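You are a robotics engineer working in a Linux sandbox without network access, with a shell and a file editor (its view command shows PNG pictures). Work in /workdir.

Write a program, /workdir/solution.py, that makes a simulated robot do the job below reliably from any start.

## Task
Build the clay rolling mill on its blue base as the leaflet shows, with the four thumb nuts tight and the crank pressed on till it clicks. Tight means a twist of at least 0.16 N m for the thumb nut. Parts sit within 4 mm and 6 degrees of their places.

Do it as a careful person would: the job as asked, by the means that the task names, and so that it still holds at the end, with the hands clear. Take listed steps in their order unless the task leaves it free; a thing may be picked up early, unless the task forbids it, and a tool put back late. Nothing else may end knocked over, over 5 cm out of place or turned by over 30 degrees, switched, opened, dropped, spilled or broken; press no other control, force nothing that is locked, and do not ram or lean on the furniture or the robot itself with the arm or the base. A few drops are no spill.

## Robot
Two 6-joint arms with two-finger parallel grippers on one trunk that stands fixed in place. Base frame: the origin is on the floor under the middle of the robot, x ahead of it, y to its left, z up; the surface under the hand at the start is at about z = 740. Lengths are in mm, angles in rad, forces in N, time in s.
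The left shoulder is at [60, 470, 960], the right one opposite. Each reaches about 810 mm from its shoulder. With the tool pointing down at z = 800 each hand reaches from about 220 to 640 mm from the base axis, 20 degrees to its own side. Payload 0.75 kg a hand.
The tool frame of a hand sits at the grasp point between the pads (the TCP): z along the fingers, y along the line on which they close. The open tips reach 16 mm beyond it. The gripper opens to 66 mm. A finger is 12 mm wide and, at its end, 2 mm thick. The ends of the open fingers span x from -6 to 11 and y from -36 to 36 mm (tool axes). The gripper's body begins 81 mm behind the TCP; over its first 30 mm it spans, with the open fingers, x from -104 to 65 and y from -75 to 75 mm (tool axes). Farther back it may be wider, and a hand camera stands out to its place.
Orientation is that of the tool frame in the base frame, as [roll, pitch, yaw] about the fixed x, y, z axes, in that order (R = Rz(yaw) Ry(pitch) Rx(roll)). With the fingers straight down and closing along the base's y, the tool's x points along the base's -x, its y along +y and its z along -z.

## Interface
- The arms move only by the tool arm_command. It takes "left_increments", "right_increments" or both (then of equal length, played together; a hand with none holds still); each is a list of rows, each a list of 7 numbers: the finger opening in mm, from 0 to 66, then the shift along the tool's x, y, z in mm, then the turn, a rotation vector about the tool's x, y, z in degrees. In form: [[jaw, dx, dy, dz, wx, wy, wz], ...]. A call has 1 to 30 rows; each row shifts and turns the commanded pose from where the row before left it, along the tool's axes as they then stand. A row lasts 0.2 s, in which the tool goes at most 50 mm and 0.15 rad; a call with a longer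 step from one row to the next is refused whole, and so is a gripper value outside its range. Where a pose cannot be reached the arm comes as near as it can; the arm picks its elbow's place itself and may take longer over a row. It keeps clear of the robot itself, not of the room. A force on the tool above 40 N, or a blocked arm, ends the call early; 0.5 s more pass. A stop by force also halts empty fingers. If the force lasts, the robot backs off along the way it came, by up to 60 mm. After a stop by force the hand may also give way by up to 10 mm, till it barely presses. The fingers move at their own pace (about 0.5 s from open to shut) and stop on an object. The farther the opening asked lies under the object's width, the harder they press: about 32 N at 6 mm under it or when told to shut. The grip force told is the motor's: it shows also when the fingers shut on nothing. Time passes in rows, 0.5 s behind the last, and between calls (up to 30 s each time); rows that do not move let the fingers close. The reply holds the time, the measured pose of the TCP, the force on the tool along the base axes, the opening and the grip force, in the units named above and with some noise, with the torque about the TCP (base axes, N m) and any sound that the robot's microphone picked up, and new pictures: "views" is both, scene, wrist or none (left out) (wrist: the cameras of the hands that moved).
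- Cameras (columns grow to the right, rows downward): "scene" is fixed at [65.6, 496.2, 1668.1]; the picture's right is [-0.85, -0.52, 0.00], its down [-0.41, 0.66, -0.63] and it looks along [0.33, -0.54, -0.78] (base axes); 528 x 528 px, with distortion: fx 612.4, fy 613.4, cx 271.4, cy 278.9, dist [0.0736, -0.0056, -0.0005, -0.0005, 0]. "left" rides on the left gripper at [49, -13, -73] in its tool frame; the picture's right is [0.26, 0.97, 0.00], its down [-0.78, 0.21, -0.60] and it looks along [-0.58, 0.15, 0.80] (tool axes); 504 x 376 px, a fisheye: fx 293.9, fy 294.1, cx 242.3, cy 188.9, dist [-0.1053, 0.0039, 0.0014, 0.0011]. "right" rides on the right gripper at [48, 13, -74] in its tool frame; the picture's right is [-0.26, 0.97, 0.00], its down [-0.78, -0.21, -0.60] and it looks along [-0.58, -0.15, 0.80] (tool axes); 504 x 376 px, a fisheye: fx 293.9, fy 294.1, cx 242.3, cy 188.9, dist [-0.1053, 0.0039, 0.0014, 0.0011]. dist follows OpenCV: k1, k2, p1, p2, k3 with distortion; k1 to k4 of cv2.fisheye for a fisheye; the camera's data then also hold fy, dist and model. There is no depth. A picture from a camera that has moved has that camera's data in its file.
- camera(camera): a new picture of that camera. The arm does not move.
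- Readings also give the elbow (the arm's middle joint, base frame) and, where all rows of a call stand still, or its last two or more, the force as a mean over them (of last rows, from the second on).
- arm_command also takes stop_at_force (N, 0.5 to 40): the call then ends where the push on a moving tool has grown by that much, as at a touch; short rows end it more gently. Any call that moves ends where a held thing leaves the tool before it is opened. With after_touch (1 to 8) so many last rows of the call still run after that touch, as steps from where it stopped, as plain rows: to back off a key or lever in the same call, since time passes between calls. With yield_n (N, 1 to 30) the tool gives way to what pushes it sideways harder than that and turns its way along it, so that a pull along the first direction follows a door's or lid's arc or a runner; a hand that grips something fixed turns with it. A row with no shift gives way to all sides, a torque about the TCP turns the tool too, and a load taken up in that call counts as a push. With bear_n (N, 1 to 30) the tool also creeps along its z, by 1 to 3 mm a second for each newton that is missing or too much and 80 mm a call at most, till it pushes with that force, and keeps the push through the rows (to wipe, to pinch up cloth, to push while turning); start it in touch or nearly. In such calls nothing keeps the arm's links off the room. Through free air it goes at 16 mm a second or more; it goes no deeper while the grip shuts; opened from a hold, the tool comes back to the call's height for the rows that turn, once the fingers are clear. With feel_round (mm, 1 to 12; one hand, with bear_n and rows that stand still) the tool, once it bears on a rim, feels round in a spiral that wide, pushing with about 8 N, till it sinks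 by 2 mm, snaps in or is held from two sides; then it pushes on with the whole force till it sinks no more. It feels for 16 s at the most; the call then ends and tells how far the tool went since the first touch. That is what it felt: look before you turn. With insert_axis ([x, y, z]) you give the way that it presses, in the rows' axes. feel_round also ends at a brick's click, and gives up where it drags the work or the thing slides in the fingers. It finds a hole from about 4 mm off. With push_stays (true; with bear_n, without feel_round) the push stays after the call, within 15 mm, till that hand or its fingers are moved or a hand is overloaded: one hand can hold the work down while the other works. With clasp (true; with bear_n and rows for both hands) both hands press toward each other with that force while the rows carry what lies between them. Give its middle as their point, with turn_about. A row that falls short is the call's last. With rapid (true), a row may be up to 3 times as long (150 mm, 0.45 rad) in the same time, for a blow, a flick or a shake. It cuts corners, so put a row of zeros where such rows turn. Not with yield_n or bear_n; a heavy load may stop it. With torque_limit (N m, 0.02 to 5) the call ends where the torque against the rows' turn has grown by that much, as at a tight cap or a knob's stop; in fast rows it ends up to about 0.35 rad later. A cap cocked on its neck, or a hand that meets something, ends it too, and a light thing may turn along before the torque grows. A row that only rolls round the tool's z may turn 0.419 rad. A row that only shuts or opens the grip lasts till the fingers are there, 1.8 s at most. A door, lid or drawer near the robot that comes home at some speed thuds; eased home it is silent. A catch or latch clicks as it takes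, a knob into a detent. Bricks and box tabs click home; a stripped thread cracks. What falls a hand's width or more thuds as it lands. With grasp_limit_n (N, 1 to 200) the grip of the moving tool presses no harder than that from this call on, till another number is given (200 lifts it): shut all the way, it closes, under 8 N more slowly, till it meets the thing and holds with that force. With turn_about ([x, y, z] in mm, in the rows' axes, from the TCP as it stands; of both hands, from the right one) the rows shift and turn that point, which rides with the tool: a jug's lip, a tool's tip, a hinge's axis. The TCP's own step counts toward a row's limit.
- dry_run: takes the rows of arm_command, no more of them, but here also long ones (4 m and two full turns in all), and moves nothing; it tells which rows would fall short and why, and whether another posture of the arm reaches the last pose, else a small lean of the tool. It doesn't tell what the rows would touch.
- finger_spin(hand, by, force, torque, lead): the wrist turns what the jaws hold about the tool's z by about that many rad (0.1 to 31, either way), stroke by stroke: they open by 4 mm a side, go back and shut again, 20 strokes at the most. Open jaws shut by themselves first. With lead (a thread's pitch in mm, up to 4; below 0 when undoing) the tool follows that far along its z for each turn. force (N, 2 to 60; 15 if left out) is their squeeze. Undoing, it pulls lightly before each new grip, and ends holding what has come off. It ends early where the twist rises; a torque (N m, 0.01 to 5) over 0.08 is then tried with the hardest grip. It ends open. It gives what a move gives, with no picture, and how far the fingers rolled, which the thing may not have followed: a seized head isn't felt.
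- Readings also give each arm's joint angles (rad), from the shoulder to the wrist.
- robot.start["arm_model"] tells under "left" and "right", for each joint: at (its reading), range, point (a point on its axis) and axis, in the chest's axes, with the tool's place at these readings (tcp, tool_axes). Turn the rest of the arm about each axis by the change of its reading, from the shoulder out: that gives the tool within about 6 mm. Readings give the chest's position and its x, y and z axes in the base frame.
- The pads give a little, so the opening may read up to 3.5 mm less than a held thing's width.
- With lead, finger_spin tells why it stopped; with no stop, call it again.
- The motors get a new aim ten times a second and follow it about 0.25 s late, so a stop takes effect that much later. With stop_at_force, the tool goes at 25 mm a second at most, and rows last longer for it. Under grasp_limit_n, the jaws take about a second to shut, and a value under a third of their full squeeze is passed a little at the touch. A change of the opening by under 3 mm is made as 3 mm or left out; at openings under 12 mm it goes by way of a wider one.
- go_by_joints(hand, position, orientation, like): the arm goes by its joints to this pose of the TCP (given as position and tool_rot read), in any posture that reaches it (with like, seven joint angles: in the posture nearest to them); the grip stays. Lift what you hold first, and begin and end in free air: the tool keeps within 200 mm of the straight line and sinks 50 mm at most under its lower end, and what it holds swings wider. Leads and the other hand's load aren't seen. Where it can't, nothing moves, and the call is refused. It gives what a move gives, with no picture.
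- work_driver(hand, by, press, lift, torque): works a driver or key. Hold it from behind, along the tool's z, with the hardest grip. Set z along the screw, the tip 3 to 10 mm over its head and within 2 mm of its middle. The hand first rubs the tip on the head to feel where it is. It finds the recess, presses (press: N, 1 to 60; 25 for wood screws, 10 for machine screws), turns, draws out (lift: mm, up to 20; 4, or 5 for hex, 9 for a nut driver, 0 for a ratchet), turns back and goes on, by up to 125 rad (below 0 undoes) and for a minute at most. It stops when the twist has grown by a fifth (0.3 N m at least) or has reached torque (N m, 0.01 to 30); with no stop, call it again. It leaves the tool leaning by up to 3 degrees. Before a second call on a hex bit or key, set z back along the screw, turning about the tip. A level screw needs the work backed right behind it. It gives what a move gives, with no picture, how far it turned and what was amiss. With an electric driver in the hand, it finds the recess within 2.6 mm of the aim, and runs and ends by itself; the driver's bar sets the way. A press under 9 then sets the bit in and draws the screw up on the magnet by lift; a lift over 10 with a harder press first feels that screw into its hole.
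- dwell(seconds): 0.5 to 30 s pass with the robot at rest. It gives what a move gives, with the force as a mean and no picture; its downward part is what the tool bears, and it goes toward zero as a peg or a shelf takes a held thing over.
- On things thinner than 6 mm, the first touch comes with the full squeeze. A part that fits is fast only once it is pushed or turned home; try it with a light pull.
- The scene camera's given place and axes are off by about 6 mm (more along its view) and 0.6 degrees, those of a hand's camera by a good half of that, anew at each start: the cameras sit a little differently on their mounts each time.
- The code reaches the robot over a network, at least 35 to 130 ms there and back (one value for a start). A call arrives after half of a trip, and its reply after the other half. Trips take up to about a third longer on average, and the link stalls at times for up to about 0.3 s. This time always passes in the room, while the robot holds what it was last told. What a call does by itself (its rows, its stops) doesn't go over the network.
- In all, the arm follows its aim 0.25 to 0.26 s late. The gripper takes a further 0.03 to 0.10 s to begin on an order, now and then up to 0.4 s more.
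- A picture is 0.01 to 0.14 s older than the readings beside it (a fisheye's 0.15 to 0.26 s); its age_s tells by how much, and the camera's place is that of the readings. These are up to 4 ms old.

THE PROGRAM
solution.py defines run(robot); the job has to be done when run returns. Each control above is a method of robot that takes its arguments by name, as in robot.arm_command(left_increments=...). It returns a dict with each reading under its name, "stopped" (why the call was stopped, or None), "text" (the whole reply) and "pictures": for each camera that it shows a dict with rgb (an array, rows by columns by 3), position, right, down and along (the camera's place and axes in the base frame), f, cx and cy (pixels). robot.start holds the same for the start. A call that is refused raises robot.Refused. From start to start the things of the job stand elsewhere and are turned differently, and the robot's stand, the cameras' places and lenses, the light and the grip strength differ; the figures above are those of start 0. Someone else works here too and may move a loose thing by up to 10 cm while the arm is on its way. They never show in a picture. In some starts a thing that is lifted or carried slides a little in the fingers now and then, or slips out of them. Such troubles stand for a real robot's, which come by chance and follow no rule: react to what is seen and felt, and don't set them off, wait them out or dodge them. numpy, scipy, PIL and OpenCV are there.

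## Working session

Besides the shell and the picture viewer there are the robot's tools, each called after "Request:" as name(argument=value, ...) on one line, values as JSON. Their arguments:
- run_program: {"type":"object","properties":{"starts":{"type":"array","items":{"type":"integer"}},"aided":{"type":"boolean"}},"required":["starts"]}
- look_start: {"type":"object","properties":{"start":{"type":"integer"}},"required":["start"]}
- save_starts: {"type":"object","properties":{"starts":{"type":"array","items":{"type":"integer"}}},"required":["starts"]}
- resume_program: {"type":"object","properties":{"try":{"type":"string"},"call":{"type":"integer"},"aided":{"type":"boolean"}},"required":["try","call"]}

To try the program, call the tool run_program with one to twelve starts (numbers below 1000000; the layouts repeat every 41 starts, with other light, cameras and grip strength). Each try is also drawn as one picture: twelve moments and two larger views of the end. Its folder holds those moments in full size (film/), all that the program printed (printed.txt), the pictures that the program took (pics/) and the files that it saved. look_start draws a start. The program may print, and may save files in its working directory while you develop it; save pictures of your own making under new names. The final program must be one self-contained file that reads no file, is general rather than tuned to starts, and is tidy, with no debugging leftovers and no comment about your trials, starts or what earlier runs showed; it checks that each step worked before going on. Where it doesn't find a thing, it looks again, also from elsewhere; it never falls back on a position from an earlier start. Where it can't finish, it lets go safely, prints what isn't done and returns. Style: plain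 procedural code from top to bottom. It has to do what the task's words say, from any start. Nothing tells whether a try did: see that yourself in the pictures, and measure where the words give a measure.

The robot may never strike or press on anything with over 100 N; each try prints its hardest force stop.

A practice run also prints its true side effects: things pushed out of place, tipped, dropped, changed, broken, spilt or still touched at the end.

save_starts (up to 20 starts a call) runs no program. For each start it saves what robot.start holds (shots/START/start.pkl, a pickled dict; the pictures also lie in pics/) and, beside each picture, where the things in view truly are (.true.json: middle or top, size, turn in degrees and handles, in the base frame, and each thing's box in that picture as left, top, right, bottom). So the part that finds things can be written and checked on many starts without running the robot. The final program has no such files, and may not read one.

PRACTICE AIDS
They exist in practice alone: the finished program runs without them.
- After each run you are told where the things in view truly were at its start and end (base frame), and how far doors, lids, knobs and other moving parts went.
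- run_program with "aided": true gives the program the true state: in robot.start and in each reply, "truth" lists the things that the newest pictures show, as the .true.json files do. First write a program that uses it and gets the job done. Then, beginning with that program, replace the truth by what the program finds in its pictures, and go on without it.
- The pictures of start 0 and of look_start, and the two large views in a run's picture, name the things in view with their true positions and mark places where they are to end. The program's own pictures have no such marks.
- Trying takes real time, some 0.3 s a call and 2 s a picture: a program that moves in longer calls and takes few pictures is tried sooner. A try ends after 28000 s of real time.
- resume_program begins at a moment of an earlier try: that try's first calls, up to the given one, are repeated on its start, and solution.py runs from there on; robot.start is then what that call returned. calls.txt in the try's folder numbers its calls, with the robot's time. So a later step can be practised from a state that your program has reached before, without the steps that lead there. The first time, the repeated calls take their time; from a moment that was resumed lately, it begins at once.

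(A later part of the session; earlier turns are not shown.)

```bash
cd /workdir && sed -n 331,620p dev/src/e_see.py; cat dev/src/ef_fallen.py
```

```text
            weight = np.full(len(uv), 0.05)
        else:
            offset, clear = find_edges(view, uv, normal, span)
            weight = clear / (1 + (3 * offset / span) ** 2) / (0.3 * span) ** 2
        H = J.T @ (weight[:, None] * J)
        evidence = J.T @ (weight * offset) + H @ step
        pull = np.linalg.solve(np.eye(6) + H @ S, evidence)
        moved, step = np.abs(J @ (S @ pull - step)).max(), S @ pull
        C = C0 @ from_step(step)
        if lap > 0 and span == 2 and moved < 0.15:
            break
        if lap > 0 and (moved < 0.08 * span or lap % 4 == 0):
            span = max(0.68 * span, 2)
    shape = silhouette(view, kind, C)
    rim = ~(pixels(shape, uv + 2.5 * normal) & pixels(shape, uv - 2.5 * normal))
    rim = rim if rim.sum() > 8 else np.ones(len(uv), bool)
    whole = ~hidden(kind.solids, inverse(C)[:3, 3], kind.edges[:, :3])
    met, masks = (np.abs(offset) < 1.3) & (clear > 0.3), view.shades if thing.seen else view.colours
    return Record(C=C, H=H, slope=evidence - H @ step, others=others, surprise=np.sqrt(step @ pull), shape=shape,
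                  range=norm(middle), share=colour_share(view, kind, C, others, shape, masks),
                  support=met[rim].mean(), agreement=met.mean(),
                  shown=in_sight(view, kind, C, kind.edges[whole, :3], others).mean())


def absorb(job, arm, thing, result, change):
    """Adds what one fit says to the change that the filter's state still has to make."""
    C, A, S = expect(job, arm, thing)
    gain = job.doubt @ A.T @ np.linalg.inv(np.eye(6) + result.H @ S)
    job.doubt = job.doubt - gain @ result.H @ A @ job.doubt
    job.doubt = (job.doubt + job.doubt.T) / 2
    return change + gain @ (result.slope + result.H @ (to_step(inverse(C) @ result.C) - A @ change))


def commit(job, change):
    for arm in job.arms:
        arm.errors, arm.slopes = arm.errors + change[slot(job, arm)], None
    for thing in job.things:
        thing.pose = thing.pose @ from_step(change[slot(job, thing)])


def fade(job, arm):
    """The passing part of an arm's error is lost as the arm moves on."""
    mm, degrees = apart(arm.faded_at, arm.read)
    keep, last = 0.85 * np.exp(-(mm + 3 * degrees) / 80), slot(job, arm).stop
    own = slice(last - 6, last)
    arm.errors[-6:] *= keep
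    job.doubt[own] *= keep
    job.doubt[:, own] *= keep
    job.doubt[own, own] += (1 - keep ** 2) * np.diag(ARM_SPREAD[-6:] ** 2)
    arm.faded_at, arm.slopes = arm.read, None
    return own, keep


def convincing(result, strict=False):
    if result is None:
        return False
    if strict:
        return result.share > 0.6 and result.support > 0.72 and result.shown > 0.5 and result.surprise < 5
    plain = result.share > 0.7 and result.support > 0.85
    return result.share > 0.4 and result.support > 0.55 and result.shown > 0.12 and result.surprise < (8 if plain else 5.5)


def accept(job, view, arm, thing, result):
    commit(job, absorb(job, arm, thing, result, np.zeros(len(job.doubt))))
    view.fits.append((thing, result))
    thing.seen, thing.missed, thing.seen_at = thing.seen + 1, 0, job.looks
    view.known |= grow(result.shape, 2)
    may_be_turned = thing.kind is DRIVER or thing.kind.twin is not None and thing.strayed and result.range < 260
    if may_be_turned and thing.carrier is None:
        thing.votes += journal_vote(view, result) if thing.kind is DRIVER else groove_vote(view, thing.kind, result)
        if thing.votes < 0:
            thing.votes *= -1
            turn_round(job, thing, thing.kind.twin)


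def fit_loosely(job, view, arm, thing, mm, degrees):
    """Tries whether a thing has been shifted a little; if it is not found so, nothing changes."""
    before = job.doubt.copy()
    loosen(job, thing, (mm, mm, 0), (0, 0, degrees))
    result = fit(job, view, arm, thing)
    if convincing(result, strict=True):
        return result
    job.doubt = before
    return None


def track(job, view, arm, thing):
    result = fit(job, view, arm, thing)
    thing.shown = 0.0 if result is None else result.shown
    if thing is job.base and thing.shown > 0.12 and refit(job, view, arm, thing, [thing.pose], (7, 7, 0), (0, 0, 3), rival=result):
        return
    in_view = thing.shown > 0.55 and result.range < 480
    if in_view and not convincing(result) and thing.carrier is None:
        result = fit_loosely(job, view, arm, thing, 6, 8) or result
    if convincing(result):
        accept(job, view, arm, thing, result)
    elif in_view and thing.carrier is None:
        thing.missed += 2 if result.share < 0.25 else 1
        if thing is not job.base and thing.missed >= min(thing.seen, 2 if result.range < 260 else 3):
            forget(job, thing)
    elif result is not None and result.share > 0.4:
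        view.known |= grow(result.shape, 2)


def merit(result):
    return result.support + 0.3 * min(result.share, 0.9) + min(result.shown, 0.3) if convincing(result) else 0


def refit(job, view, arm, thing, guesses, mm, degrees, axes=None, rival=None):
    """Unless the picture plainly bears out a thing's pose, tries these others, with that spread, and keeps the best."""
    rivals = [rival] + [result for other, result in view.fits if other is thing]
    best = max(max(map(merit, rivals)) + 0.08, 1.2), thing.pose, None
    if best[0] > 1.5:
        return False
    before = job.doubt.copy()
    loosen(job, thing, mm, degrees, axes=axes)
    for guess in guesses:
        thing.pose = guess
        result = fit(job, view, arm, thing)
        if merit(result) > best[0]:
            best = merit(result), guess, result
    _, thing.pose, result = best
    if result is None:
        job.doubt = before
    else:
        accept(job, view, arm, thing, result)
    return result is not None


def on_plane(view, uv, height):
    eye, direction = view.camera[:3, 3], view.camera[:3, :3] @ ray(view.lens, uv)
    return eye + direction * (height - eye[2]) / min(direction[2], -0.05)


def in_work_area(job, P):
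    far = np.where(np.abs(P[:, 1] - job.leaflet[1]) < 220, job.leaflet[0] + 20, 740)
    return ((P[:, 0] > job.edge - 25) & (P[:, 0] < far) & (np.abs(P[:, 1]) < 640)).all()


def first_guess(view, kind, colour, seed, p):
    """The upright pose near p that best covers the patch of colour at the seed."""
    core, best = kind.rims[0].mean(0), (0.33, None)
    span = int(0.6 * kind.radius * view.lens["f"] / norm(p - view.camera[:3, 3])) + 3
    for yaw in np.arange(0, kind.period, 12 * DEG):
        T = frame(turn(Z * yaw), p) @ shift(-core)
        offset, score = best_shift(view, silhouette(view, kind, inverse(view.camera) @ T, kind.colour), colour, span)
        if kind is CRANK:
            hub = silhouette(view, kind, inverse(view.camera) @ T, "black")
            score += best_shift(view, hub, view.colours["black"], 3)[1] - 0.3
        if score > best[0]:
            best = score, shift(on_plane(view, seed + offset, p[2]) - p) @ T
    return best[1]


def discover(job, view, arm, kind):
    """Looks for upright things of a kind in those patches of its colour that nothing known explains."""
    colour = view.colours[kind.colour] & view.free & ~view.known
    depth = cv2.distanceTransform(cv2.morphologyEx(colour.astype(np.uint8), cv2.MORPH_CLOSE, np.ones((3, 3))),
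                                  cv2.DIST_L2, 3)
    for _ in range(25):
        _, thick, _, seed = cv2.minMaxLoc(depth)
        if thick < 2.5:
            return
        cv2.circle(depth, seed, int(2 * thick + 8), 0, -1)
        p = on_plane(view, seed, TABLE + kind.lies + kind.rims[0][:, 2].mean())
        scale = view.lens["f"] / norm(p - view.camera[:3, 3])
        if not in_work_area(job, p[None]) or scale < 0.6 or not 0.1 * kind.radius < thick / scale < kind.radius + 5:
            continue
        T = first_guess(view, kind, colour, seed, p)
        if T is None or not in_work_area(job, apply(T, kind.rims[0])):
            continue
        clashing = [t for t in job.things if t.kind is not REST and distance(
            kind.solids, apply(inverse(T) @ place_of(t), t.kind.skin)).min() < -4]
        if any(t.seen_at == job.looks or t.carrier is not None for t in clashing if t.kind.radius > 0.5 * kind.radius):
            continue
        thing = add_thing(job, kind, T, 4, 7)
        result = fit(job, view, arm, thing)
        if not convincing(result, strict=True) or not stands_out(view, kind, result.shape):
            forget(job, thing)
            continue
        loosen(job, thing, (25, 25, 0), (0, 0, 6))
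        accept(job, view, arm, thing, result)
        depth[view.known] = 0
        for other in clashing:
            if other.carrier is None:
                forget(job, other)


def stands_out(view, kind, shape):
    """Whether a shape lies on the bare table and its colour ends with it."""
    around = grow(shape, 8) & ~grow(shape, 3) & view.free & ~view.known
    return (view.colours["grey"][around].sum() > 0.4 * around.sum()
            and view.colours[kind.colour][around].sum() < 0.25 * around.sum())


def journal_vote(view, result):
    """How much better the drive roller's long journal shows where it is expected than at the other end."""
    clearness = []
    for C in result.C, result.C @ DRIVER.twin:
        edges = outline(LONG_END, inverse(C)[:3, 3])
        edges = edges[in_sight(view, DRIVER, C, edges[:, :3], result.others)]
        if len(edges) < 8:
            return 0.0
        clearness.append(find_edges(view, *edge_points(view, C, edges)[:2], 2)[1].mean())
    return clearness[0] - clearness[1]


def groove_vote(view, kind, result):
    """How far the light and shade of a block's groove show where they are expected, and not on its other side."""
    vote = 0.0
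    for (sign, C), (P, normal) in product(((1, result.C), (-1, result.C @ kind.twin)), kind.strips):
        if normal @ unit(inverse(C)[:3, 3] - P.mean(0)) > 0.3 and in_sight(view, kind, C, P, result.others).all():
            light = pixels(view.tints[..., 2], project(view.lens, apply(C, P))).reshape(3, -1)
            vote += sign * np.clip(np.log(np.ptp(np.median(light, 0)) / 0.22 + 0.01), -1, 1)
    return vote


def study(job, arm, picture):
    """Brings all that is known up to date with one picture of a hand's camera."""
    fade(job, arm)
    job.looks += 1
    view = open_view(picture)
    view.known, view.fits = np.zeros_like(view.free), []
    hide_fingers(view, arm)
    sort_colours(view, arm)
    for thing in sorted(job.things, key=lambda t: (t.carrier is not None, t.missed, -t.kind.radius)):
        if thing.kind is not REST:
            track(job, view, arm, thing)
    for kind in KINDS:
        view.camera = true_pose(arm) @ arm.mount
        if not of_kind(job, BASE) if kind is BASE else arm.knows_base and wanted(job, kind):
            discover(job, view, arm, kind)
        arm.knows_base |= any(t.seen_at == job.looks for t in of_kind(job, BASE))
    return view


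def of_kind(job, kind):
    return sorted((t for t in job.things if t.kind is kind), key=lambda t: (t.missed - t.seen))


def stance_of(thing):
    ups = [(place_of(thing) @ S)[2, :3] for S in thing.kind.alike]
    return max(thing.kind.stances, key=lambda stance: (ups @ stance.pose[2, :3]).max())


def upright(thing):
    return frame(turn(Z * heading(thing.pose)), [*thing.pose[:2, 3], TABLE + thing.kind.lies])


def study_all(job, replies):
    """Works through the first pictures twice, and after each pass solves for arms and things at once."""
    for trust in (1.0, 0.25):
        job.things, job.doubt, views = [], np.diag(np.tile(trust * ARM_SPREAD, 2) ** 2), []
        for arm, reply in replies:
            take_readings(arm, reply)
            views.append(study(job, arm, reply["pictures"][arm.name]))
        for _ in range(4):
            job.doubt = np.pad(np.diag(np.tile(ARM_SPREAD, 2) ** 2), (0, 6 * len(job.things)))
            change = np.zeros(len(job.doubt))
            for arm in job.arms:
                arm.errors[-6:] = 0
                change[slot(job, arm)] = -arm.errors
            for thing in job.things:
                put_on_table(job, thing, upright(thing), 60, 20)
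            for (arm, reply), view in zip(replies, views):
                take_readings(arm, reply)
                passing, keep = fade(job, arm)
                change[passing] *= keep
                for thing, result in view.fits:
                    if known(job, thing) and apart(expect(job, arm, thing)[0], result.C)[1] < 20:
                        change = absorb(job, arm, thing, result, change)
            commit(job, change)
    for (arm, reply), view in zip(replies, views):
        take_readings(arm, reply)
        map_table(job, arm, view)


def map_table(job, arm, view):
    """Counts for each place on the table how often it was in sight, and how often it was bare."""
    P = apply(inverse(true_pose(arm) @ arm.mount), GRID)
    uv = project(view.lens, P)
    watched = (P[:, 2] > 10) & (np.linalg.norm(P, axis=1) < 480) & pixels(view.free & ~view.known, uv)
    job.watched += watched
    job.bare += watched & pixels(view.colours["grey"], uv)


def known(job, thing):
    return any(t is thing for t in job.things)



# ---------------------------------------------------------------- things that have fallen

def stray_colour(job, view, kind):
    """Where a picture shows a kind's colour that no known thing accounts for, and where known things cover it."""
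    own, covered = np.zeros((2, *view.free.shape), bool)
    for thing in job.things:
        own |= silhouette(view, thing.kind, inverse(view.camera) @ place_of(thing), kind.colour)
        covered |= silhouette(view, thing.kind, inverse(view.camera) @ place_of(thing))
    colour = (view.colours[kind.colour] & view.free & ~grow(own, 3)).astype(np.uint8)
    return cv2.morphologyEx(colour, cv2.MORPH_OPEN, np.ones((3, 3))) > 0, covered | ~view.free


def stray_places(job, view, kind):
    """The places on the table where such patches show that are about as large as a thing of this kind."""
    _, _, stats, centres = cv2.connectedComponentsWithStats(stray_colour(job, view, kind)[0].astype(np.uint8))
    places = []
    for area, uv in zip(stats[1:, cv2.CC_STAT_AREA], centres[1:]):
        p = on_plane(view, uv, TABLE + 15)
        far = norm(p - view.camera[:3, 3])
        fitting = 0.2 < area * (far / view.lens["f"] / kind.radius) ** 2 < 6
        on_table = job.bare[np.linalg.norm(GRID - p, axis=1) < 40].any() or norm(p - spot(job.base)) < 130
        if fitting and far < 450 and on_table and abs(p[1]) < 500 and in_work_area(job, p[None]):
            places.append(p)
    return places


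def colour_votes(views, P):
    """For each point, how far the pictures agree that it belongs to a stray patch."""
    return sum(pixels(view.votes, project(view.lens, apply(inverse(view.camera), P.reshape(-1, 3))))
               for view in views).reshape(P.shape[:-1])


def fall_guesses(kind, p, views):
    """Poses near p that lie within the stray patches: for each stance some flat on the table and some propped up."""
    space = np.array(list(product(range(-70, 71, 4), range(-70, 71, 4), range(2, 130, 4)))) + [*p[:2], TABLE]
    votes = colour_votes(views, space)
    best = space[np.argmax(votes - np.linalg.norm(space - p, axis=1) / 150)]
    centre = np.vstack([best, space[(votes > 1.5) & (np.linalg.norm(space - best, axis=1) < 1.5 * kind.radius)]]).mean(0)
    skin = kind.skin[kind.paint == kind.colour]
    middle, random, guesses = skin.mean(0), np.random.default_rng(0), []
    skin = random.choice(skin - middle, 90)
    for stance, propped in product(kind.stances, (False, True)):
        R = np.array([turn(Z * yaw) @ stance.pose[:3, :3] for yaw in np.arange(0, stance.period, 24 * DEG)])
        c = np.tile([*centre[:2], centre[2] if propped else TABLE + apply(stance.pose, middle)[2]], (len(R), 1))
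        for spread in np.geomspace(9, 0.7, 18):
            steps = spread * random.normal(size=(len(R), 14, 6)) * [1, 1, propped, 0.6 * propped, 0.6 * propped, 1]
            steps[:, 0] = 0
            turns = Rotation.from_rotvec(steps[..., 3:].reshape(-1, 3) / max(kind.radius, 40)).as_matrix()
            R, c = turns.reshape(len(R), -1, 3, 3) @ R[:, None], c[:, None] + steps[..., :3]
            P = skin @ R.swapaxes(2, 3) + c[:, :, None]
            score = colour_votes(views, P).mean(2) - np.maximum(0, TABLE - P[..., 2].min(2)) / 10
            R, c, score = (a[np.arange(len(a)), score.argmax(1)] for a in (R, c, score))
        guesses += [(frame(R[k], c[k]) @ shift(-middle), propped) for k in np.argsort(-score)[:3]]
    return guesses


def likeness(view, kind, result):
    """How well a fit explains a picture: by its edges, and by the stray patch that it covers."""
    shape = silhouette(view, kind, result.C, kind.colour) & (view.votes != 0)
    patch = (view.votes > 0) & grow(shape, 8)
    return result.support + result.agreement + 2 * (shape & patch).sum() / max(1, (shape | patch).sum())


def try_guess(job, kind, T, propped, shots, keep=False):
    """Fits a new thing at T to several pictures, and tells how well that went. Unless it is kept, nothing changes."""
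    before = job.doubt, [arm.errors for arm in job.arms], [thing.pose for thing in job.things]
    thing, merits = add_thing(job, kind, T, 3, 5), [0.0]
    loosen(job, thing, (0, 0, 3 * propped), (6 * propped, 6 * propped, 0))
    for arm, reply, view in shots:
        take_readings(arm, reply)
        arm.slopes = None
        result = fit(job, view, arm, thing)
        if convincing(result):
            merits.append(likeness(view, kind, result) - 0.12 * propped)
            if keep:
                accept(job, view, arm, thing, result)
            else:
                commit(job, absorb(job, arm, thing, result, np.zeros(len(job.doubt))))
    if not keep:
        forget(job, thing)
        job.doubt = before[0]
        for arm, errors in zip(job.arms, before[1]):
            arm.errors, arm.slopes = errors, None
        for other, pose in zip(job.things, before[2]):
            other.pose = pose
    return sum(merits)


def find_fallen(job, kind, p, shots):
    """Finds out afresh, from several close pictures, how a thing near p lies: on any side, and on anything."""
    for thing in of_kind(job, kind):
        if thing.carrier is None and (thing.doubtful or thing.missed) and norm(middle_of(thing) - p) < 30 + kind.radius:
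            forget(job, thing)
    for _, _, view in shots:
        colour, covered = stray_colour(job, view, kind)
        away = cv2.distanceTransform((~colour).astype(np.uint8), cv2.DIST_L2, 3)
        view.votes = np.where(colour, 1, np.where(covered, 0, -np.minimum(away / 5, 2)))
    tried = [(try_guess(job, kind, *guess, shots), guess) for guess in fall_guesses(kind, p, [view for _, _, view in shots])]
    merit, guess = max(tried, key=lambda t: t[0] + 0.1 * t[1][0][2, 2])
    if merit > 5:
        try_guess(job, kind, *guess, shots, keep=True)
        job.things[-1].doubtful = False
    note_reply(job, job.reply)
```

```bash
cd /workdir && cat dev/src/f_plan.py dev/src/g_order.py; cat dev/mk.sh dev/sum.sh
```

```text
# ---------------------------------------------------------------- planning grips and paths

EASY_REACH, FULL_REACH, TRUNK = 530.0, 594.0, 160.0
JOINT_MARGIN = np.array([0.3, 0.022, 0.07, 0.13, 0.17, 0.05])
HAND = [box((-28, 28), (-77, 77), (-125, -81)), box((-32, 32), (-32, 32), (-235, -125)),
        box((-106, -28), (-25, 25), (-140, -87)), box((28, 66), (-26, 26), (-100, -70))]
HAND_CORNERS = np.vstack([list(product(*zip(s.a, s.b))) for s in HAND])
# Fingers that come in askew turn a block into line as they close. These are such turns, each with its cost.
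STRAIGHT = [(np.zeros(3), 0)]
ASKEW = sorted(((np.array([a, 0, b]) * DEG, abs(a) / 5 + abs(b) / 4)
                for a, b in product((0, 12, -12, 24, -24), (0, 22, -22))), key=lambda tilt: tilt[1])


def make_holds(points, width, leans, closes_along_x=False, tilts=STRAIGHT):
    """Ways to hold a thing, as tool frames in its own frame, with the lean about the closing line."""
    base = pointing((0, 0, 0), 90.0 * closes_along_x)
    return [Record(tool=shift(p) @ base @ spin(-Y * lean * DEG), width=width, lean=lean, tilts=tilts,
                   cost=cost + abs(lean) / 20 + (lean / 35) ** 2) for p, cost in points for lean in leans]


def equip_kinds():
    """Gives each kind its holds, and the turns that leave it alike."""
    leans, half_turn = (0, 10, -10, 20, -20, 30, -30, 40, -40, 50), [np.eye(4), spin(Z * np.pi)]
    for kind in KINDS:
        kind.alike = half_turn
    for kind in (BEARING, SPACER, CAP):
        top = kind.solids[0].b[2]
        kind.holds = make_holds([((x, 0, top + up), abs(x) / 8 + abs(up + 4) / 12)
                                 for x, up in ((0, -4), (0, 1), (-15, -2), (15, -2), (-30, -2))], 20, leans, tilts=ASKEW)
    for kind in (IDLER, DRIVER):
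        kind.holds = make_holds([((0, 0, 8), 0), ((0, 0, 12), 1), ((0, -14, 11), 1.5), ((0, 14, 11), 1.5)], 32, leans, True)
        kind.holds += [Record(**{**vars(h), "tool": spin(Z * np.pi) @ h.tool}) for h in kind.holds]
        kind.alike = [spin(Y * a * DEG) for a in (0, 12, -12, 24, -24)]
    IDLER.alike = IDLER.alike + [spin(Z * np.pi) @ S for S in IDLER.alike]
    BOARD.holds = make_holds([((0, y, 65.5), abs(y) / 20) for y in (0, -25, 25)], 52, leans, True)
    BOARD.holds += make_holds([((0, s * 48.2, 70), 2.5) for s in PAIR], 52, leans, True)
    BOARD.holds += make_holds([((0, s * 48.2, 74), 3) for s in PAIR], 7.7, leans)
    NUT.holds = make_holds([((0, 0, 20.5), 0)], 25, (0,))
    for lean in (10, 20, 30, 38, 46, 53):
        NUT.holds += make_holds([(apply(pointing(Z * 12, 0, lean), (-3.5, 0, -9 - lean / 20)), 0)], 25, (lean,))
    NUT.alike = [spin(Z * a * DEG) for a in range(0, 360, 15)]
    CRANK.holds = []
    for lean, side in product((-30, -20, -10, 0, 10), PAIR):
        tip = pointing((21 + 0.12 * lean, -20, 2), 90 - 90 * side, side * lean)
        CRANK.holds += [Record(tool=tip @ shift((-3.8, 0, -17)), width=7.5, lean=lean, tilts=STRAIGHT,
                               cost=2 - 2 * side + (lean + 30) / 7)]
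    CRANK.alike = [np.eye(4)]


def hand_corners(T, gap):
    return apply(T, np.vstack([[(x, s * (gap / 2 + 2), 17) for x in (-2, 9) for s in PAIR], HAND_CORNERS]))


def over_table(corners):
    return min(corners[:4, 2].min() - TABLE + 2, corners[4:, 2].min() - TABLE - 8)


def add_stance(kind, turned, then, width, pinches):
    """Adds a way of lying toppled, turned by these degrees, with the stance that follows on the way up.

    A pinch is a point for the pads' middle and the bearing toward which the fingers lean for that step.
    """
    def suits(stance, hold):
        return max(over_table(hand_corners(shift(Z * TABLE) @ stance.pose @ S @ hold.tool, width)) for S in kind.alike) > 2

    T = spin(np.multiply(turned, DEG))
    stance = Record(pose=shift(-Z * apply(T, kind.cloud)[:, 2].min()) @ T, period=2 * np.pi, then=then, holds=[])
    for (p, bearing), lean in product(pinches, (1, -1, 20, -20, 30, -30, 40, -40, 50, -50, 60)):
        tool = pointing(apply(stance.pose, p), bearing + 180 * (lean < 0), lean) @ shift((-3.5, 0, -9))
        tool[2, 3] += max(0, 2.5 - hand_corners(tool, width)[:4, 2].min())
        hold = Record(tool=inverse(stance.pose) @ tool, width=width, lean=lean, tilts=STRAIGHT, cost=abs(lean) / 40)
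        stance.holds += [hold] * bool(suits(stance, hold))
    stance.onward = [hold for hold in stance.holds if suits(then, hold)]
    kind.stances.append(stance)
    return stance


def equip_stances():
    """Gives each kind the ways in which it can lie, first the one in which it is laid out."""
    for kind in KINDS[1:]:
        kind.stances = [Record(pose=shift(Z * z), period=kind.period, then=None, holds=kind.holds, onward=kind.holds)
                        for z in ((kind.lies, 16) if kind in (IDLER, DRIVER) else (kind.lies,))]
        kind.standing = kind.stances[-1]
    for kind in (BEARING, SPACER, CAP):
        top = kind.solids[0].b[2]
        end = add_stance(kind, (0, 90, 0), kind.standing, 20, [((-24, 0, top - 9), 180)])
        add_stance(kind, (90, 0, 0), end, top, [((-14, 2, top / 2), 0), ((14, 2, top / 2), 180)])
        if kind is not SPACER:
            add_stance(kind, (180, 0, 0), end, 20, [((-24, 0, 9), 0)])
    add_stance(BOARD, (0, 71.4, 0), BOARD.standing, 7.7, [((-15, s * 48.2, 65.5), 180) for s in PAIR])
    end = add_stance(BOARD, (65.3, 0, 0), BOARD.standing, 52, [((0, 48.2, 60), 90), ((0, 20, 55), 90)])
    add_stance(BOARD, (180, 0, 0), end, 19, [((0, 18, 14), 90)])
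    side = add_stance(NUT, (0, 90, 0), NUT.standing, 25, [(Z * 12, 180)])
    add_stance(NUT, (0, 53, 0), NUT.standing, 25, [(Z * 12, 180)])
    add_stance(NUT, (0, 180, 0), side, 25, [(Z * 12, 180)])


equip_kinds()
equip_stances()


def strain(arm, T, grace=0.0):
    """How awkward a pose is for an arm; infinite where it cannot get there."""
    far = reach(arm, T)
    if far > FULL_REACH + 2 * grace:
        return np.inf
    q = joints_of(arm, T)
    if far > FULL_REACH - 12 or q[1] > JOINT_HIGH[1] - 0.08:
        q = joints_for(arm, T)
    room = (np.minimum(q - JOINT_LOW, JOINT_HIGH - q) - JOINT_MARGIN).min()
    return np.inf if room < 0 else (max(0, far - EASY_REACH) / 28) ** 2 + max(0, 1 - room / 0.3) * 2 + abs(q[5]) / 4


def cloud_of(things):
    return np.vstack([np.zeros((0, 3))] + [apply(place_of(t), t.kind.cloud) for t in things])


def obstacles(job, *leave_out):
    return cloud_of([t for t in job.things if not any(t is o for o in leave_out) and not in_hand(t)])


def in_hand(thing):
    return thing.carrier is not None and thing.carrier.kind is None


def hand_distance(Q, gap):
    """Distance of points, given in the tool frame, from the hand."""
    x, y, back = Q[:, 0] - 3, np.abs(Q[:, 1]) - gap / 2, 17 - Q[:, 2]
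    width = np.maximum(-x - np.minimum(5 + 0.36 * back, 31), x - np.minimum(6.5 + 0.27 * back, 24))
    out = np.c_[0.95 * width, np.maximum(-y, 0.92 * (y - np.minimum(2.2 + 0.43 * back, 26))), np.abs(back - 49) - 49]
    finger = np.linalg.norm(np.maximum(out, 0), axis=1) + np.minimum(out.max(1), 0)
    return np.minimum(finger, distance(HAND, Q))


def clearance(job, T, gap, cloud, load=None):
    """How far the hand at T, and the thing that it holds, keep from table, trunk, leaflet and the points."""
    corners = hand_corners(T, gap)
    low, high = corners.min(0) - 30, corners.max(0) + 30
    room = min(over_table(corners), corners[:, 0].min() - TRUNK + 10)
    facing = corners[np.abs(corners[:, 1] - job.leaflet[1]) < 230]
    if len(facing):
        room = min(room, (job.leaflet[0] + 0.3 * (facing[:, 2] - TABLE) - facing[:, 0]).min())
    near = cloud[((cloud > low) & (cloud < high)).all(1)]
    if len(near):
        room = min(room, hand_distance(apply(inverse(T), near), gap).min())
    if load is not None:
        carried = T @ load.pose
        near = cloud[np.linalg.norm(cloud - apply(carried, load.kind.middle), axis=1) < load.kind.radius + 30]
        room = min(room, apply(carried, load.kind.cloud)[:, 2].min() - TABLE,
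                   distance(load.kind.solids, apply(inverse(carried), near)).min(initial=30))
    return room


def crowding(room):
    return np.inf if room < 1.0 else 2 * max(0, 1 - room / 5) ** 2


def backed(T, by):
    return T @ shift(-Z * by)


def way_to_take(job, arm, kind, T, hold, cloud):
    """The best tool pose for taking a thing at T with this hold."""
    best = Record(cost=np.inf)
    for tilt, extra in hold.tilts:
        if extra >= best.cost:
            break
        tools = [(spin(tilt, apply(S @ hold.tool, 10 * Z)) @ S @ hold.tool, S) for S in kind.alike]
        options = [(strain(arm, T @ tool) + extra + norm(S[:2, 2]), tool, S) for tool, S in tools]
        for cost, tool, S in sorted(options, key=lambda o: o[0]):
            for rank, spare in enumerate((17, 28, 38) if extra else (14, 9)):
                if cost + rank < best.cost and joints_of(arm, backed(T @ tool, 65))[2] < JOINT_HIGH[2] - 0.03:
                    jaw = min(66, hold.width + spare)
                    total = cost + rank + crowding(min(clearance(job, backed(T @ tool, by), jaw, cloud) for by in (0, 20, 45)))
                    if total < best.cost:
                        best = Record(cost=total, arm=arm, hold=hold, jaw=jaw, tool=tool, held=inverse(S @ hold.tool))
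    return best


def way_to_put(job, arm, goals, tool, width, cloud, drops=(0,), rise=25, grace=0.0):
    """The best of the goal poses for a thing that is held with the tool at `tool` in its frame."""
    best = Record(cost=np.inf)
    for cost, k in sorted((strain(arm, shift(Z * rise) @ T @ tool, grace) + extra, k) for k, (T, extra) in enumerate(goals)):
        T = goals[k][0]
        for drop in drops:
            if cost + drop / 8 < best.cost:
                room = grace + min(clearance(job, shift(Z * (drop + up)) @ T @ tool, width + 4, cloud) for up in (0, rise / 2))
                if cost + drop / 8 + crowding(room) < best.cost:
                    best = Record(cost=cost + drop / 8 + crowding(room), goal=T, drop=drop)
    return best


def alike_goals(kind, T):
    return [(T @ S, norm(S[:2, 2])) for S in kind.alike]


def way_to_fit(job, arm, seat, site, tool, width, cloud, grace=0.0):
    """The best way of bringing a held thing to its seat on a mill at `site`."""
    kind, T = seat.kind, site @ seat.pose
    lean = np.arccos(min(1, -tool[2, 2])) / DEG
    if kind is NUT and lean > 5 or kind is BOARD and width < 20:
        return Record(cost=np.inf)
    if kind is CRANK:
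        # With its arm raised and the fingers leaning toward the gap between the nuts, there is most room for them.
        raised = (11.5 if tool[0, 0] < 0 else 15) * DEG - np.arctan2(tool[0, 2], -tool[2, 2])
        goals = [(shift(-8 * T[:3, 1]) @ T @ spin(-Y * raised), 0)]
        way = way_to_put(job, arm, goals, tool, width, cloud, grace=grace + 4, rise=0)
        return Record(cost=way.cost, goal=T @ spin(-Y * raised), drop=0)
    drops = (0, 4, 8, 12) if kind in (BEARING, SPACER, CAP) else (0,)
    rise = 20 if kind is NUT else 0.6 * (TABLE + STUD_TOP - T[2, 3])
    return way_to_put(job, arm, alike_goals(kind, T), tool, width, cloud, drops, rise, grace)


def fitting_holds(job, seat, site, cloud):
    """The holds with which an arm could bring a part to this seat, best first."""
    ways = [(hold.cost + way_to_fit(job, arm, seat, site, hold.tool, hold.width, cloud).cost, arm, hold)
            for arm in job.arms for hold in seat.kind.holds if abs(hold.lean) <= (20 if seat.entry > 20 else 30)]
    if min(w[0] for w in ways) == np.inf:
        raise Trouble(f"no hand reaches the place of the {seat.kind.name}")
    return sorted((w for w in ways if w[0] < np.inf), key=lambda w: w[0])


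def direct_way(job, kind, T, fitting, cloud):
    """The best way of taking a thing at T that also suits its seat."""
    best = Record(cost=np.inf)
    cloud = np.vstack([cloud, apply(T, kind.cloud)])
    for cost, arm, hold in fitting:
        if cost < best.cost:
            way = way_to_take(job, arm, kind, T, hold, cloud)
            way.cost += cost
            best = way if way.cost < best.cost else best
    return best


def find_bounds(job):
    """The table's near edge and the foot of the leaflet, from the map of the bare table."""
    x, y = (GRID[:, :2] - spot(job.base)[:2]).T
    rows = np.unique(GRID[:, 0])
    bare = np.array([job.bare[m].sum() / max(1, job.watched[m].sum()) for m in (
        (GRID[:, 0] == row) & (np.abs(y) < 170) for row in rows)]) > 0.6
    behind = rows[~bare & (rows > spot(job.base)[0] + 130)]
    job.edge = rows[bare].min() - 5
    job.leaflet = behind.min(initial=rows[-1]) - 5, spot(job.base)[1]


def bare_table(job):
    """A map of how far each place is from anything but the bare table."""
    bare = (job.bare >= 1) & (job.bare >= 0.6 * job.watched)
    bare = cv2.morphologyEx(np.pad(bare.reshape(65, -1), 1).astype(np.uint8), cv2.MORPH_CLOSE, np.ones((3, 3)))
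    bare[[0, -1]], bare[:, [0, -1]] = 0, 0
    return 10 * cv2.distanceTransform(bare, cv2.DIST_L2, 5)[1:-1, 1:-1].ravel() - 5


def grid_index(P):
    cell = np.clip(np.round((P[:, :2] - GRID[0, :2]) / 10).astype(int), 0, (64, 120))
    return cell[:, 0] * 121 + cell[:, 1]


def free_table(job, cloud):
    """A map of how far each place is from all these points and from the edges of the bare table."""
    free = np.ones(len(GRID), np.uint8)
    free[grid_index(cloud)] = 0
    return np.minimum(10 * cv2.distanceTransform(free.reshape(65, -1), cv2.DIST_L2, 5).ravel() - 5, bare_table(job))


def ways_to_take(job, thing, holds, *leave_out):
    """The best way of taking a thing for each arm and each lean."""
    cloud = obstacles(job, *leave_out)
    ways = [way_to_take(job, arm, thing.kind, place_of(thing), hold, cloud) for arm in job.arms for hold in holds]
    best = {}
    for way in sorted((w for w in ways if w.cost < np.inf), key=lambda w: w.cost + w.hold.cost):
        best.setdefault((way.arm.name, way.hold.lean), way)
    return list(best.values())


def way_round(job, thing, takes, stance, onward, keep_clear, later):
    """One of the takes and a free place for the thing in this stance, where an onward hold can take it among `later`."""
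    kind, cloud = thing.kind, obstacles(job, thing)
    free, options = free_table(job, np.vstack([cloud, keep_clear])), []
    places = (free > 22) & (np.round(GRID[:, :2] / 10) % 2 == 0).all(1) & (np.abs(GRID[:, 1]) < 470)
    for p, yaw in product(GRID[places] if takes else (), np.arange(0, stance.period, 30 * DEG)):
        T = frame(turn(Z * yaw), p) @ stance.pose
        room = free[grid_index(apply(T, kind.cloud[::9]))].min()
        second = min(c + least_strain(arm, kind, T, hold) for c, arm, hold in onward[:4]) if room >= 14 else np.inf
        if second < np.inf:
            extra = 3 * max(0, 1 - room / 35) + norm(p - spot(thing)) / 300
            options += [(w.cost + w.hold.cost + least_strain(w.arm, kind, T, w.hold) + second + extra, extra, w, T)
                        for w in takes[:8]]
    best = Record(cost=np.inf)
    for bound, extra, way, T in sorted(options, key=lambda o: o[0])[:400]:
        if bound >= best.cost - 0.5:
            break
        put = way_to_put(job, way.arm, alike_goals(kind, T), way.hold.tool, way.hold.width + 6, cloud)
        if put.cost < np.inf:
            cost = way.cost + way.hold.cost + put.cost + extra + direct_way(job, kind, T, onward[:6], later).cost
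            best = Record(cost=cost, thing=thing, take=way, goal=put.goal) if cost < best.cost else best
    return best


def least_strain(arm, kind, T, hold):
    if norm(T[:3, 3] - arm.shoulder) > FULL_REACH + 60 + 3 * abs(hold.lean):
        return np.inf
    return min(strain(arm, T @ S @ hold.tool) for S in kind.alike[::1 + (kind is NUT)])


def within_reach(arm, T, limit=FULL_REACH):
    wrist = T[:3, 3] - arm.links[2] * T[:3, 2] - arm.shoulder
    allowed = np.sqrt(max(0, limit ** 2 - wrist[2] ** 2))
    return shift(-unit(wrist * [1, 1, 0]) * max(0, norm(wrist[:2]) - allowed)) @ T


def column(arm, T, heights):
    """Joint readings at these heights over T: plumb above it as far as the arm reaches."""
    limit = max(FULL_REACH, reach(arm, T))
    return joints_along(arm, [T] + [within_reach(arm, shift(Z * (z - T[2, 3])) @ T, limit) for z in heights])[1:]


def path_to(job, arm, T):
    """A joint path to T that rises as far as needed to pass over everything. A load is kept as low as that allows."""
    def room(q):
        return clearance(job, true_pose(arm, q), arm.jaw, cloud, arm.held)

    here, cloud, last = true_pose(arm), obstacles(job), joints_for(arm, T)
    mm, swing, direct = apart(here, T)[0], np.abs(last - arm.joints).max(), straight(arm, here, T)
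    if swing < 0.5 and mm < 120 and min(map(room, direct)) > min(12, room(arm.joints) - 0.5, room(last) - 0.5):
        return direct
    floor = (max if arm.held is None else min)(here[2, 3], T[2, 3])
    heights, count = np.arange(floor, max(floor, 1000) + 15, 15), int(max(mm / 12, swing / 0.06)) + 2
    levels = np.linspace(column(arm, here, heights), column(arm, T, heights), count, axis=1)
    needed = np.array([next((k + 1 for k in reversed(range(len(heights) - 1)) if room(levels[k, j]) < 15), 0)
                       for j in range(count)])
    needed[[0, -1]] = np.maximum(needed[[0, -1]], (np.array([here[2, 3], T[2, 3]]) - floor) // 15)
    steps = np.arange(count)
    chosen = (needed - 2 * np.maximum(0, np.abs(steps - steps[:, None]) - 2)).max(1).clip(0, len(heights) - 1)
    up, down = (column(arm, end, np.linspace(end[2, 3], heights[chosen[k]], 12)) for end, k in ((here, 0), (T, -1)))
    return up + list(levels[chosen, steps]) + down[::-1]



# ---------------------------------------------------------------- planning the build

def make_seat(kind, p, entry, out=Z):
    """entry: how far from its seat, in the direction `out`, a part first meets what guides it there."""
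    return Record(kind=kind, pose=shift(p), entry=entry, out=out, part=None, fitting=None, tight=False, done=False)


def make_seats():
    """The parts' places on the base, in the order of the leaflet."""
    def blocks(kind, z):
        return [make_seat(kind, (0, s * STUD_Y, z), STUD_TOP - z) for s in (1, -1)]

    return [*blocks(BEARING, PLATE), make_seat(IDLER, (0, 0, 46), 16),
            *(make_seat(BOARD, (s * POCKET_X, 0, 8), 8) for s in (1, -1)),
            *blocks(SPACER, 46), make_seat(DRIVER, (0, 0, 83), 16), *blocks(CAP, 83),
            *(make_seat(NUT, (t * STUD_X, s * STUD_Y, 113), 13) for s in (1, -1) for t in (1, -1)),
            make_seat(CRANK, (0, -81, 83), 17, -Y)]


def wanted(job, kind):
    return sum(seat.kind is kind and seat.part is None for seat in job.seats)


def loose(job, kind):
    """The parts of a kind that still lie on the table, from left to right."""
    return sorted([t for t in of_kind(job, kind) if t.carrier is None][:wanted(job, kind)], key=lambda t: -spot(t)[1])


def all_there(job, kind):
    return len(loose(job, kind)) == wanted(job, kind)


def pairs(job):
    """Each empty seat with the loose part that is meant for it."""
    waiting = {kind.name: loose(job, kind) for kind in KINDS}
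    return [(seat, waiting[seat.kind.name].pop(0)) for seat in job.seats if seat.part is None and waiting[seat.kind.name]]


def mill_cloud(job, T, seat):
    """The mill on a base at T, as it stands when a seat's turn comes."""
    earlier = job.seats[:[s is seat for s in job.seats].index(True)]
    return apply(T, np.vstack([BASE.cloud] + [apply(s.pose, s.kind.cloud) for s in earlier]))


def along(route):
    return [between(A, B, share) for A, B in zip(route, route[1:]) for share in np.linspace(0, 1, 9)]


def swept(route):
    """Points of the table that the base's plate passes over."""
    plate = np.array(list(product(np.linspace(-75, 75, 17), np.linspace(-90, 90, 19), [0])))
    return np.vstack([apply(T, plate) for T in along(route)])


def in_lane(thing, route):
    """Whether the base would come too near to a thing on its route."""
    P = apply(place_of(thing), thing.kind.cloud[::3])
    P[:, 2] = np.maximum(TABLE, P[:, 2] - 20)
    gaps = [distance(BASE.solids[:1], apply(inverse(T), P)).min() for T in along(route)]
    return min(gaps) < min(9, gaps[0] - 1)


def awkwardness(job, T):
    """How far the arms have to stretch to the studs and pockets of a base at T."""
    tools = [pointing(apply(T, (s * STUD_X, t * STUD_Y, STUD_TOP + 30))) for s in PAIR for t in PAIR]
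    tools.append(pointing(apply(T, (POCKET_X - 25, 0, 80))))
    return sum((max(0, min(reach(arm, tool) for arm in job.arms) - EASY_REACH) / 28) ** 2 for tool in tools)


def route_for_base(job):
    """Poses through which the base can slide to where the arms reach all of it easily."""
    here, options = upright(job.base), []
    nearest = min(max(job.edge + 82, 335), here[0, 3])
    for x, y in product(nearest + np.array([0, 10, 20]), range(-50, 51, 10)):
        goal = shift((x, y, TABLE))
        for route in ([here, goal], [here, shift((x, here[1, 3], TABLE)), goal]):
            kinds = [t.kind for t in job.things if t is not job.base and t.carrier is None and in_lane(t, route)]
            effort = sum(100 if kind in (REST, IDLER, DRIVER) else 1 for kind in kinds) + 0.3 * len(route)
            options.append((awkwardness(job, goal) + apart(here, goal)[0] / 80 + effort, route))
    return min(options, key=lambda o: o[0])[1]


def stud_hold(job, arm, route):
    """The best pose of the tool, in the base's frame, for drawing it by the near stud on the arm's side."""
    others, best = obstacles(job, job.base), (np.inf, None)
    for height, yaw, lean in product((55, 70, 85), (30, 45, 60, 75), (15, 22, 29, 36, 43)):
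        tool = pointing((-STUD_X, arm.side * STUD_Y, height), -arm.side * yaw, lean)
        cost = max(strain(arm, T @ tool) for T in route) + height / 20
        if cost < best[0] and (arm.side * apply(tool, HAND_CORNERS)[:, 1]).min() > 12:
            room = min(clearance(job, backed(T @ tool, by), 26, np.vstack([others, apply(T, BASE.cloud)]))
                       for T in (route[0], between(*route[:2], 0.5), *route[1:]) for by in (0, 20, 40))
            if cost + crowding(room - 2) < best[0]:
                best = cost + crowding(room - 2), tool
    return best[1]


def fitters_of(fitting):
    """The arms that can fit a part without much trouble."""
    return list({arm.name: arm for cost, arm, _ in fitting if cost < fitting[0][0] + 4}.values())


def for_arms(arms, holds):
    return sorted(((hold.cost, arm, hold) for arm in arms for hold in holds), key=lambda h: h[0])


def way_aside(job, thing, keep_clear):
    """A way of moving a thing, as it lies, to any place where the hands can go on with it."""
    stance = stance_of(thing)
    stance = stance if stance.then else thing.kind.standing
    return way_round(job, thing, ways_to_take(job, thing, stance.holds), stance, for_arms(job.arms, stance.onward),
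                     keep_clear, obstacles(job, thing))


def way_to_free(job, thing, keep_clear):
    """A way of moving aside a neighbour that keeps the hands from a thing."""
    for other in sorted(job.things, key=lambda t: norm(spot(t) - spot(thing)))[1:5]:
        if other.carrier is None and other.kind not in (BASE, REST, IDLER, DRIVER):
            for take in ways_to_take(job, thing, stance_of(thing).holds, other)[:1]:
                tool = place_of(thing) @ take.tool
                hand = apply(tool, np.array(list(product((-20, 20, 60), range(-70, 71, 20), range(-150, 20, 10)))))
                way = way_aside(job, other, np.vstack([keep_clear, hand]))
                if way.cost < np.inf:
                    return way
    return Record(cost=np.inf)


def way_to_raise(job, thing, keep_clear):
    """A way of turning a thing that has fallen over onto its next side; else a step toward that."""
    stance = stance_of(thing)
    way = way_round(job, thing, ways_to_take(job, thing, stance.onward), stance.then,
                    for_arms(job.arms, stance.then.onward), keep_clear, obstacles(job, thing))
    if way.cost == np.inf:
        way = way_aside(job, thing, keep_clear)
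    return way if way.cost < np.inf else way_to_free(job, thing, keep_clear)


def next_move(job, thing, fitting, mill, keep_clear):
    """Where to set a part down so that it can be fitted to the mill; else a step toward that."""
    if stance_of(thing).then:
        return way_to_raise(job, thing, keep_clear)
    kind, takes, fitters = thing.kind, ways_to_take(job, thing, thing.kind.holds), fitters_of(fitting)
    if not takes:
        return way_to_free(job, thing, keep_clear)
    later = np.vstack([obstacles(job, thing, job.base), mill])
    way = way_round(job, thing, takes, kind.standing, fitting, keep_clear, later)
    if way.cost == np.inf and not any(w.arm is arm for w in takes for arm in fitters):
        way = way_round(job, thing, takes, kind.standing, for_arms(fitters, kind.holds), GRID[:0], obstacles(job, thing))
    return way_aside(job, thing, keep_clear) if way.cost == np.inf and len(keep_clear) else way


def next_clearing(job, route):
    """The way of moving the next part that has to go before the base is drawn along its route."""
    for seat, thing in sorted(pairs(job), key=lambda pair: abs(spot(pair[1])[1] - route[-1][1, 3]) + spot(pair[1])[0]):
        mill = mill_cloud(job, route[-1], seat)
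        seat.fitting = seat.fitting or fitting_holds(job, seat, route[-1], mill)
        holds, cloud = for_arms(fitters_of(seat.fitting), thing.kind.holds), np.vstack([obstacles(job, job.base), mill])
        if thing.kind not in (IDLER, DRIVER) and thing.moves < 3 and (
                in_lane(thing, route) or direct_way(job, thing.kind, place_of(thing), holds, cloud).cost == np.inf):
            way = next_move(job, thing, seat.fitting, mill, swept(route))
            if way.cost < np.inf:
                return way
    return None
#!/bin/bash
# mk.sh [try call [experiment.py]]
cd /workdir/dev; cat src/[a-y]*.py tail.py > ../solution.py
if [ -n "$1" ] && [ "$1" != "-" ]; then echo "RESUME=('$1',$2)" >> ../solution.py; else echo "RESUME=None" >> ../solution.py; fi
if [ -n "$3" ]; then cat $3 >> ../solution.py; fi
python3 -m py_compile ../solution.py
#!/bin/bash
# sum.sh run : one line per start with troubles
for d in /workdir/runs/$1_start*; do echo "== $(basename $d) $(grep END $d/out.txt | cut -c1-40) $(head -c 200 $d/printed.txt)"; grep -E "TROUBLE|FALLEN|Error" $d/out.txt | sed 's/  */ /g; s/TROUBLE //; s/ \[(.*//' | cut -c1-${2:-100} | head -${3:-8} | tr '\n' ';'; echo; done
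```

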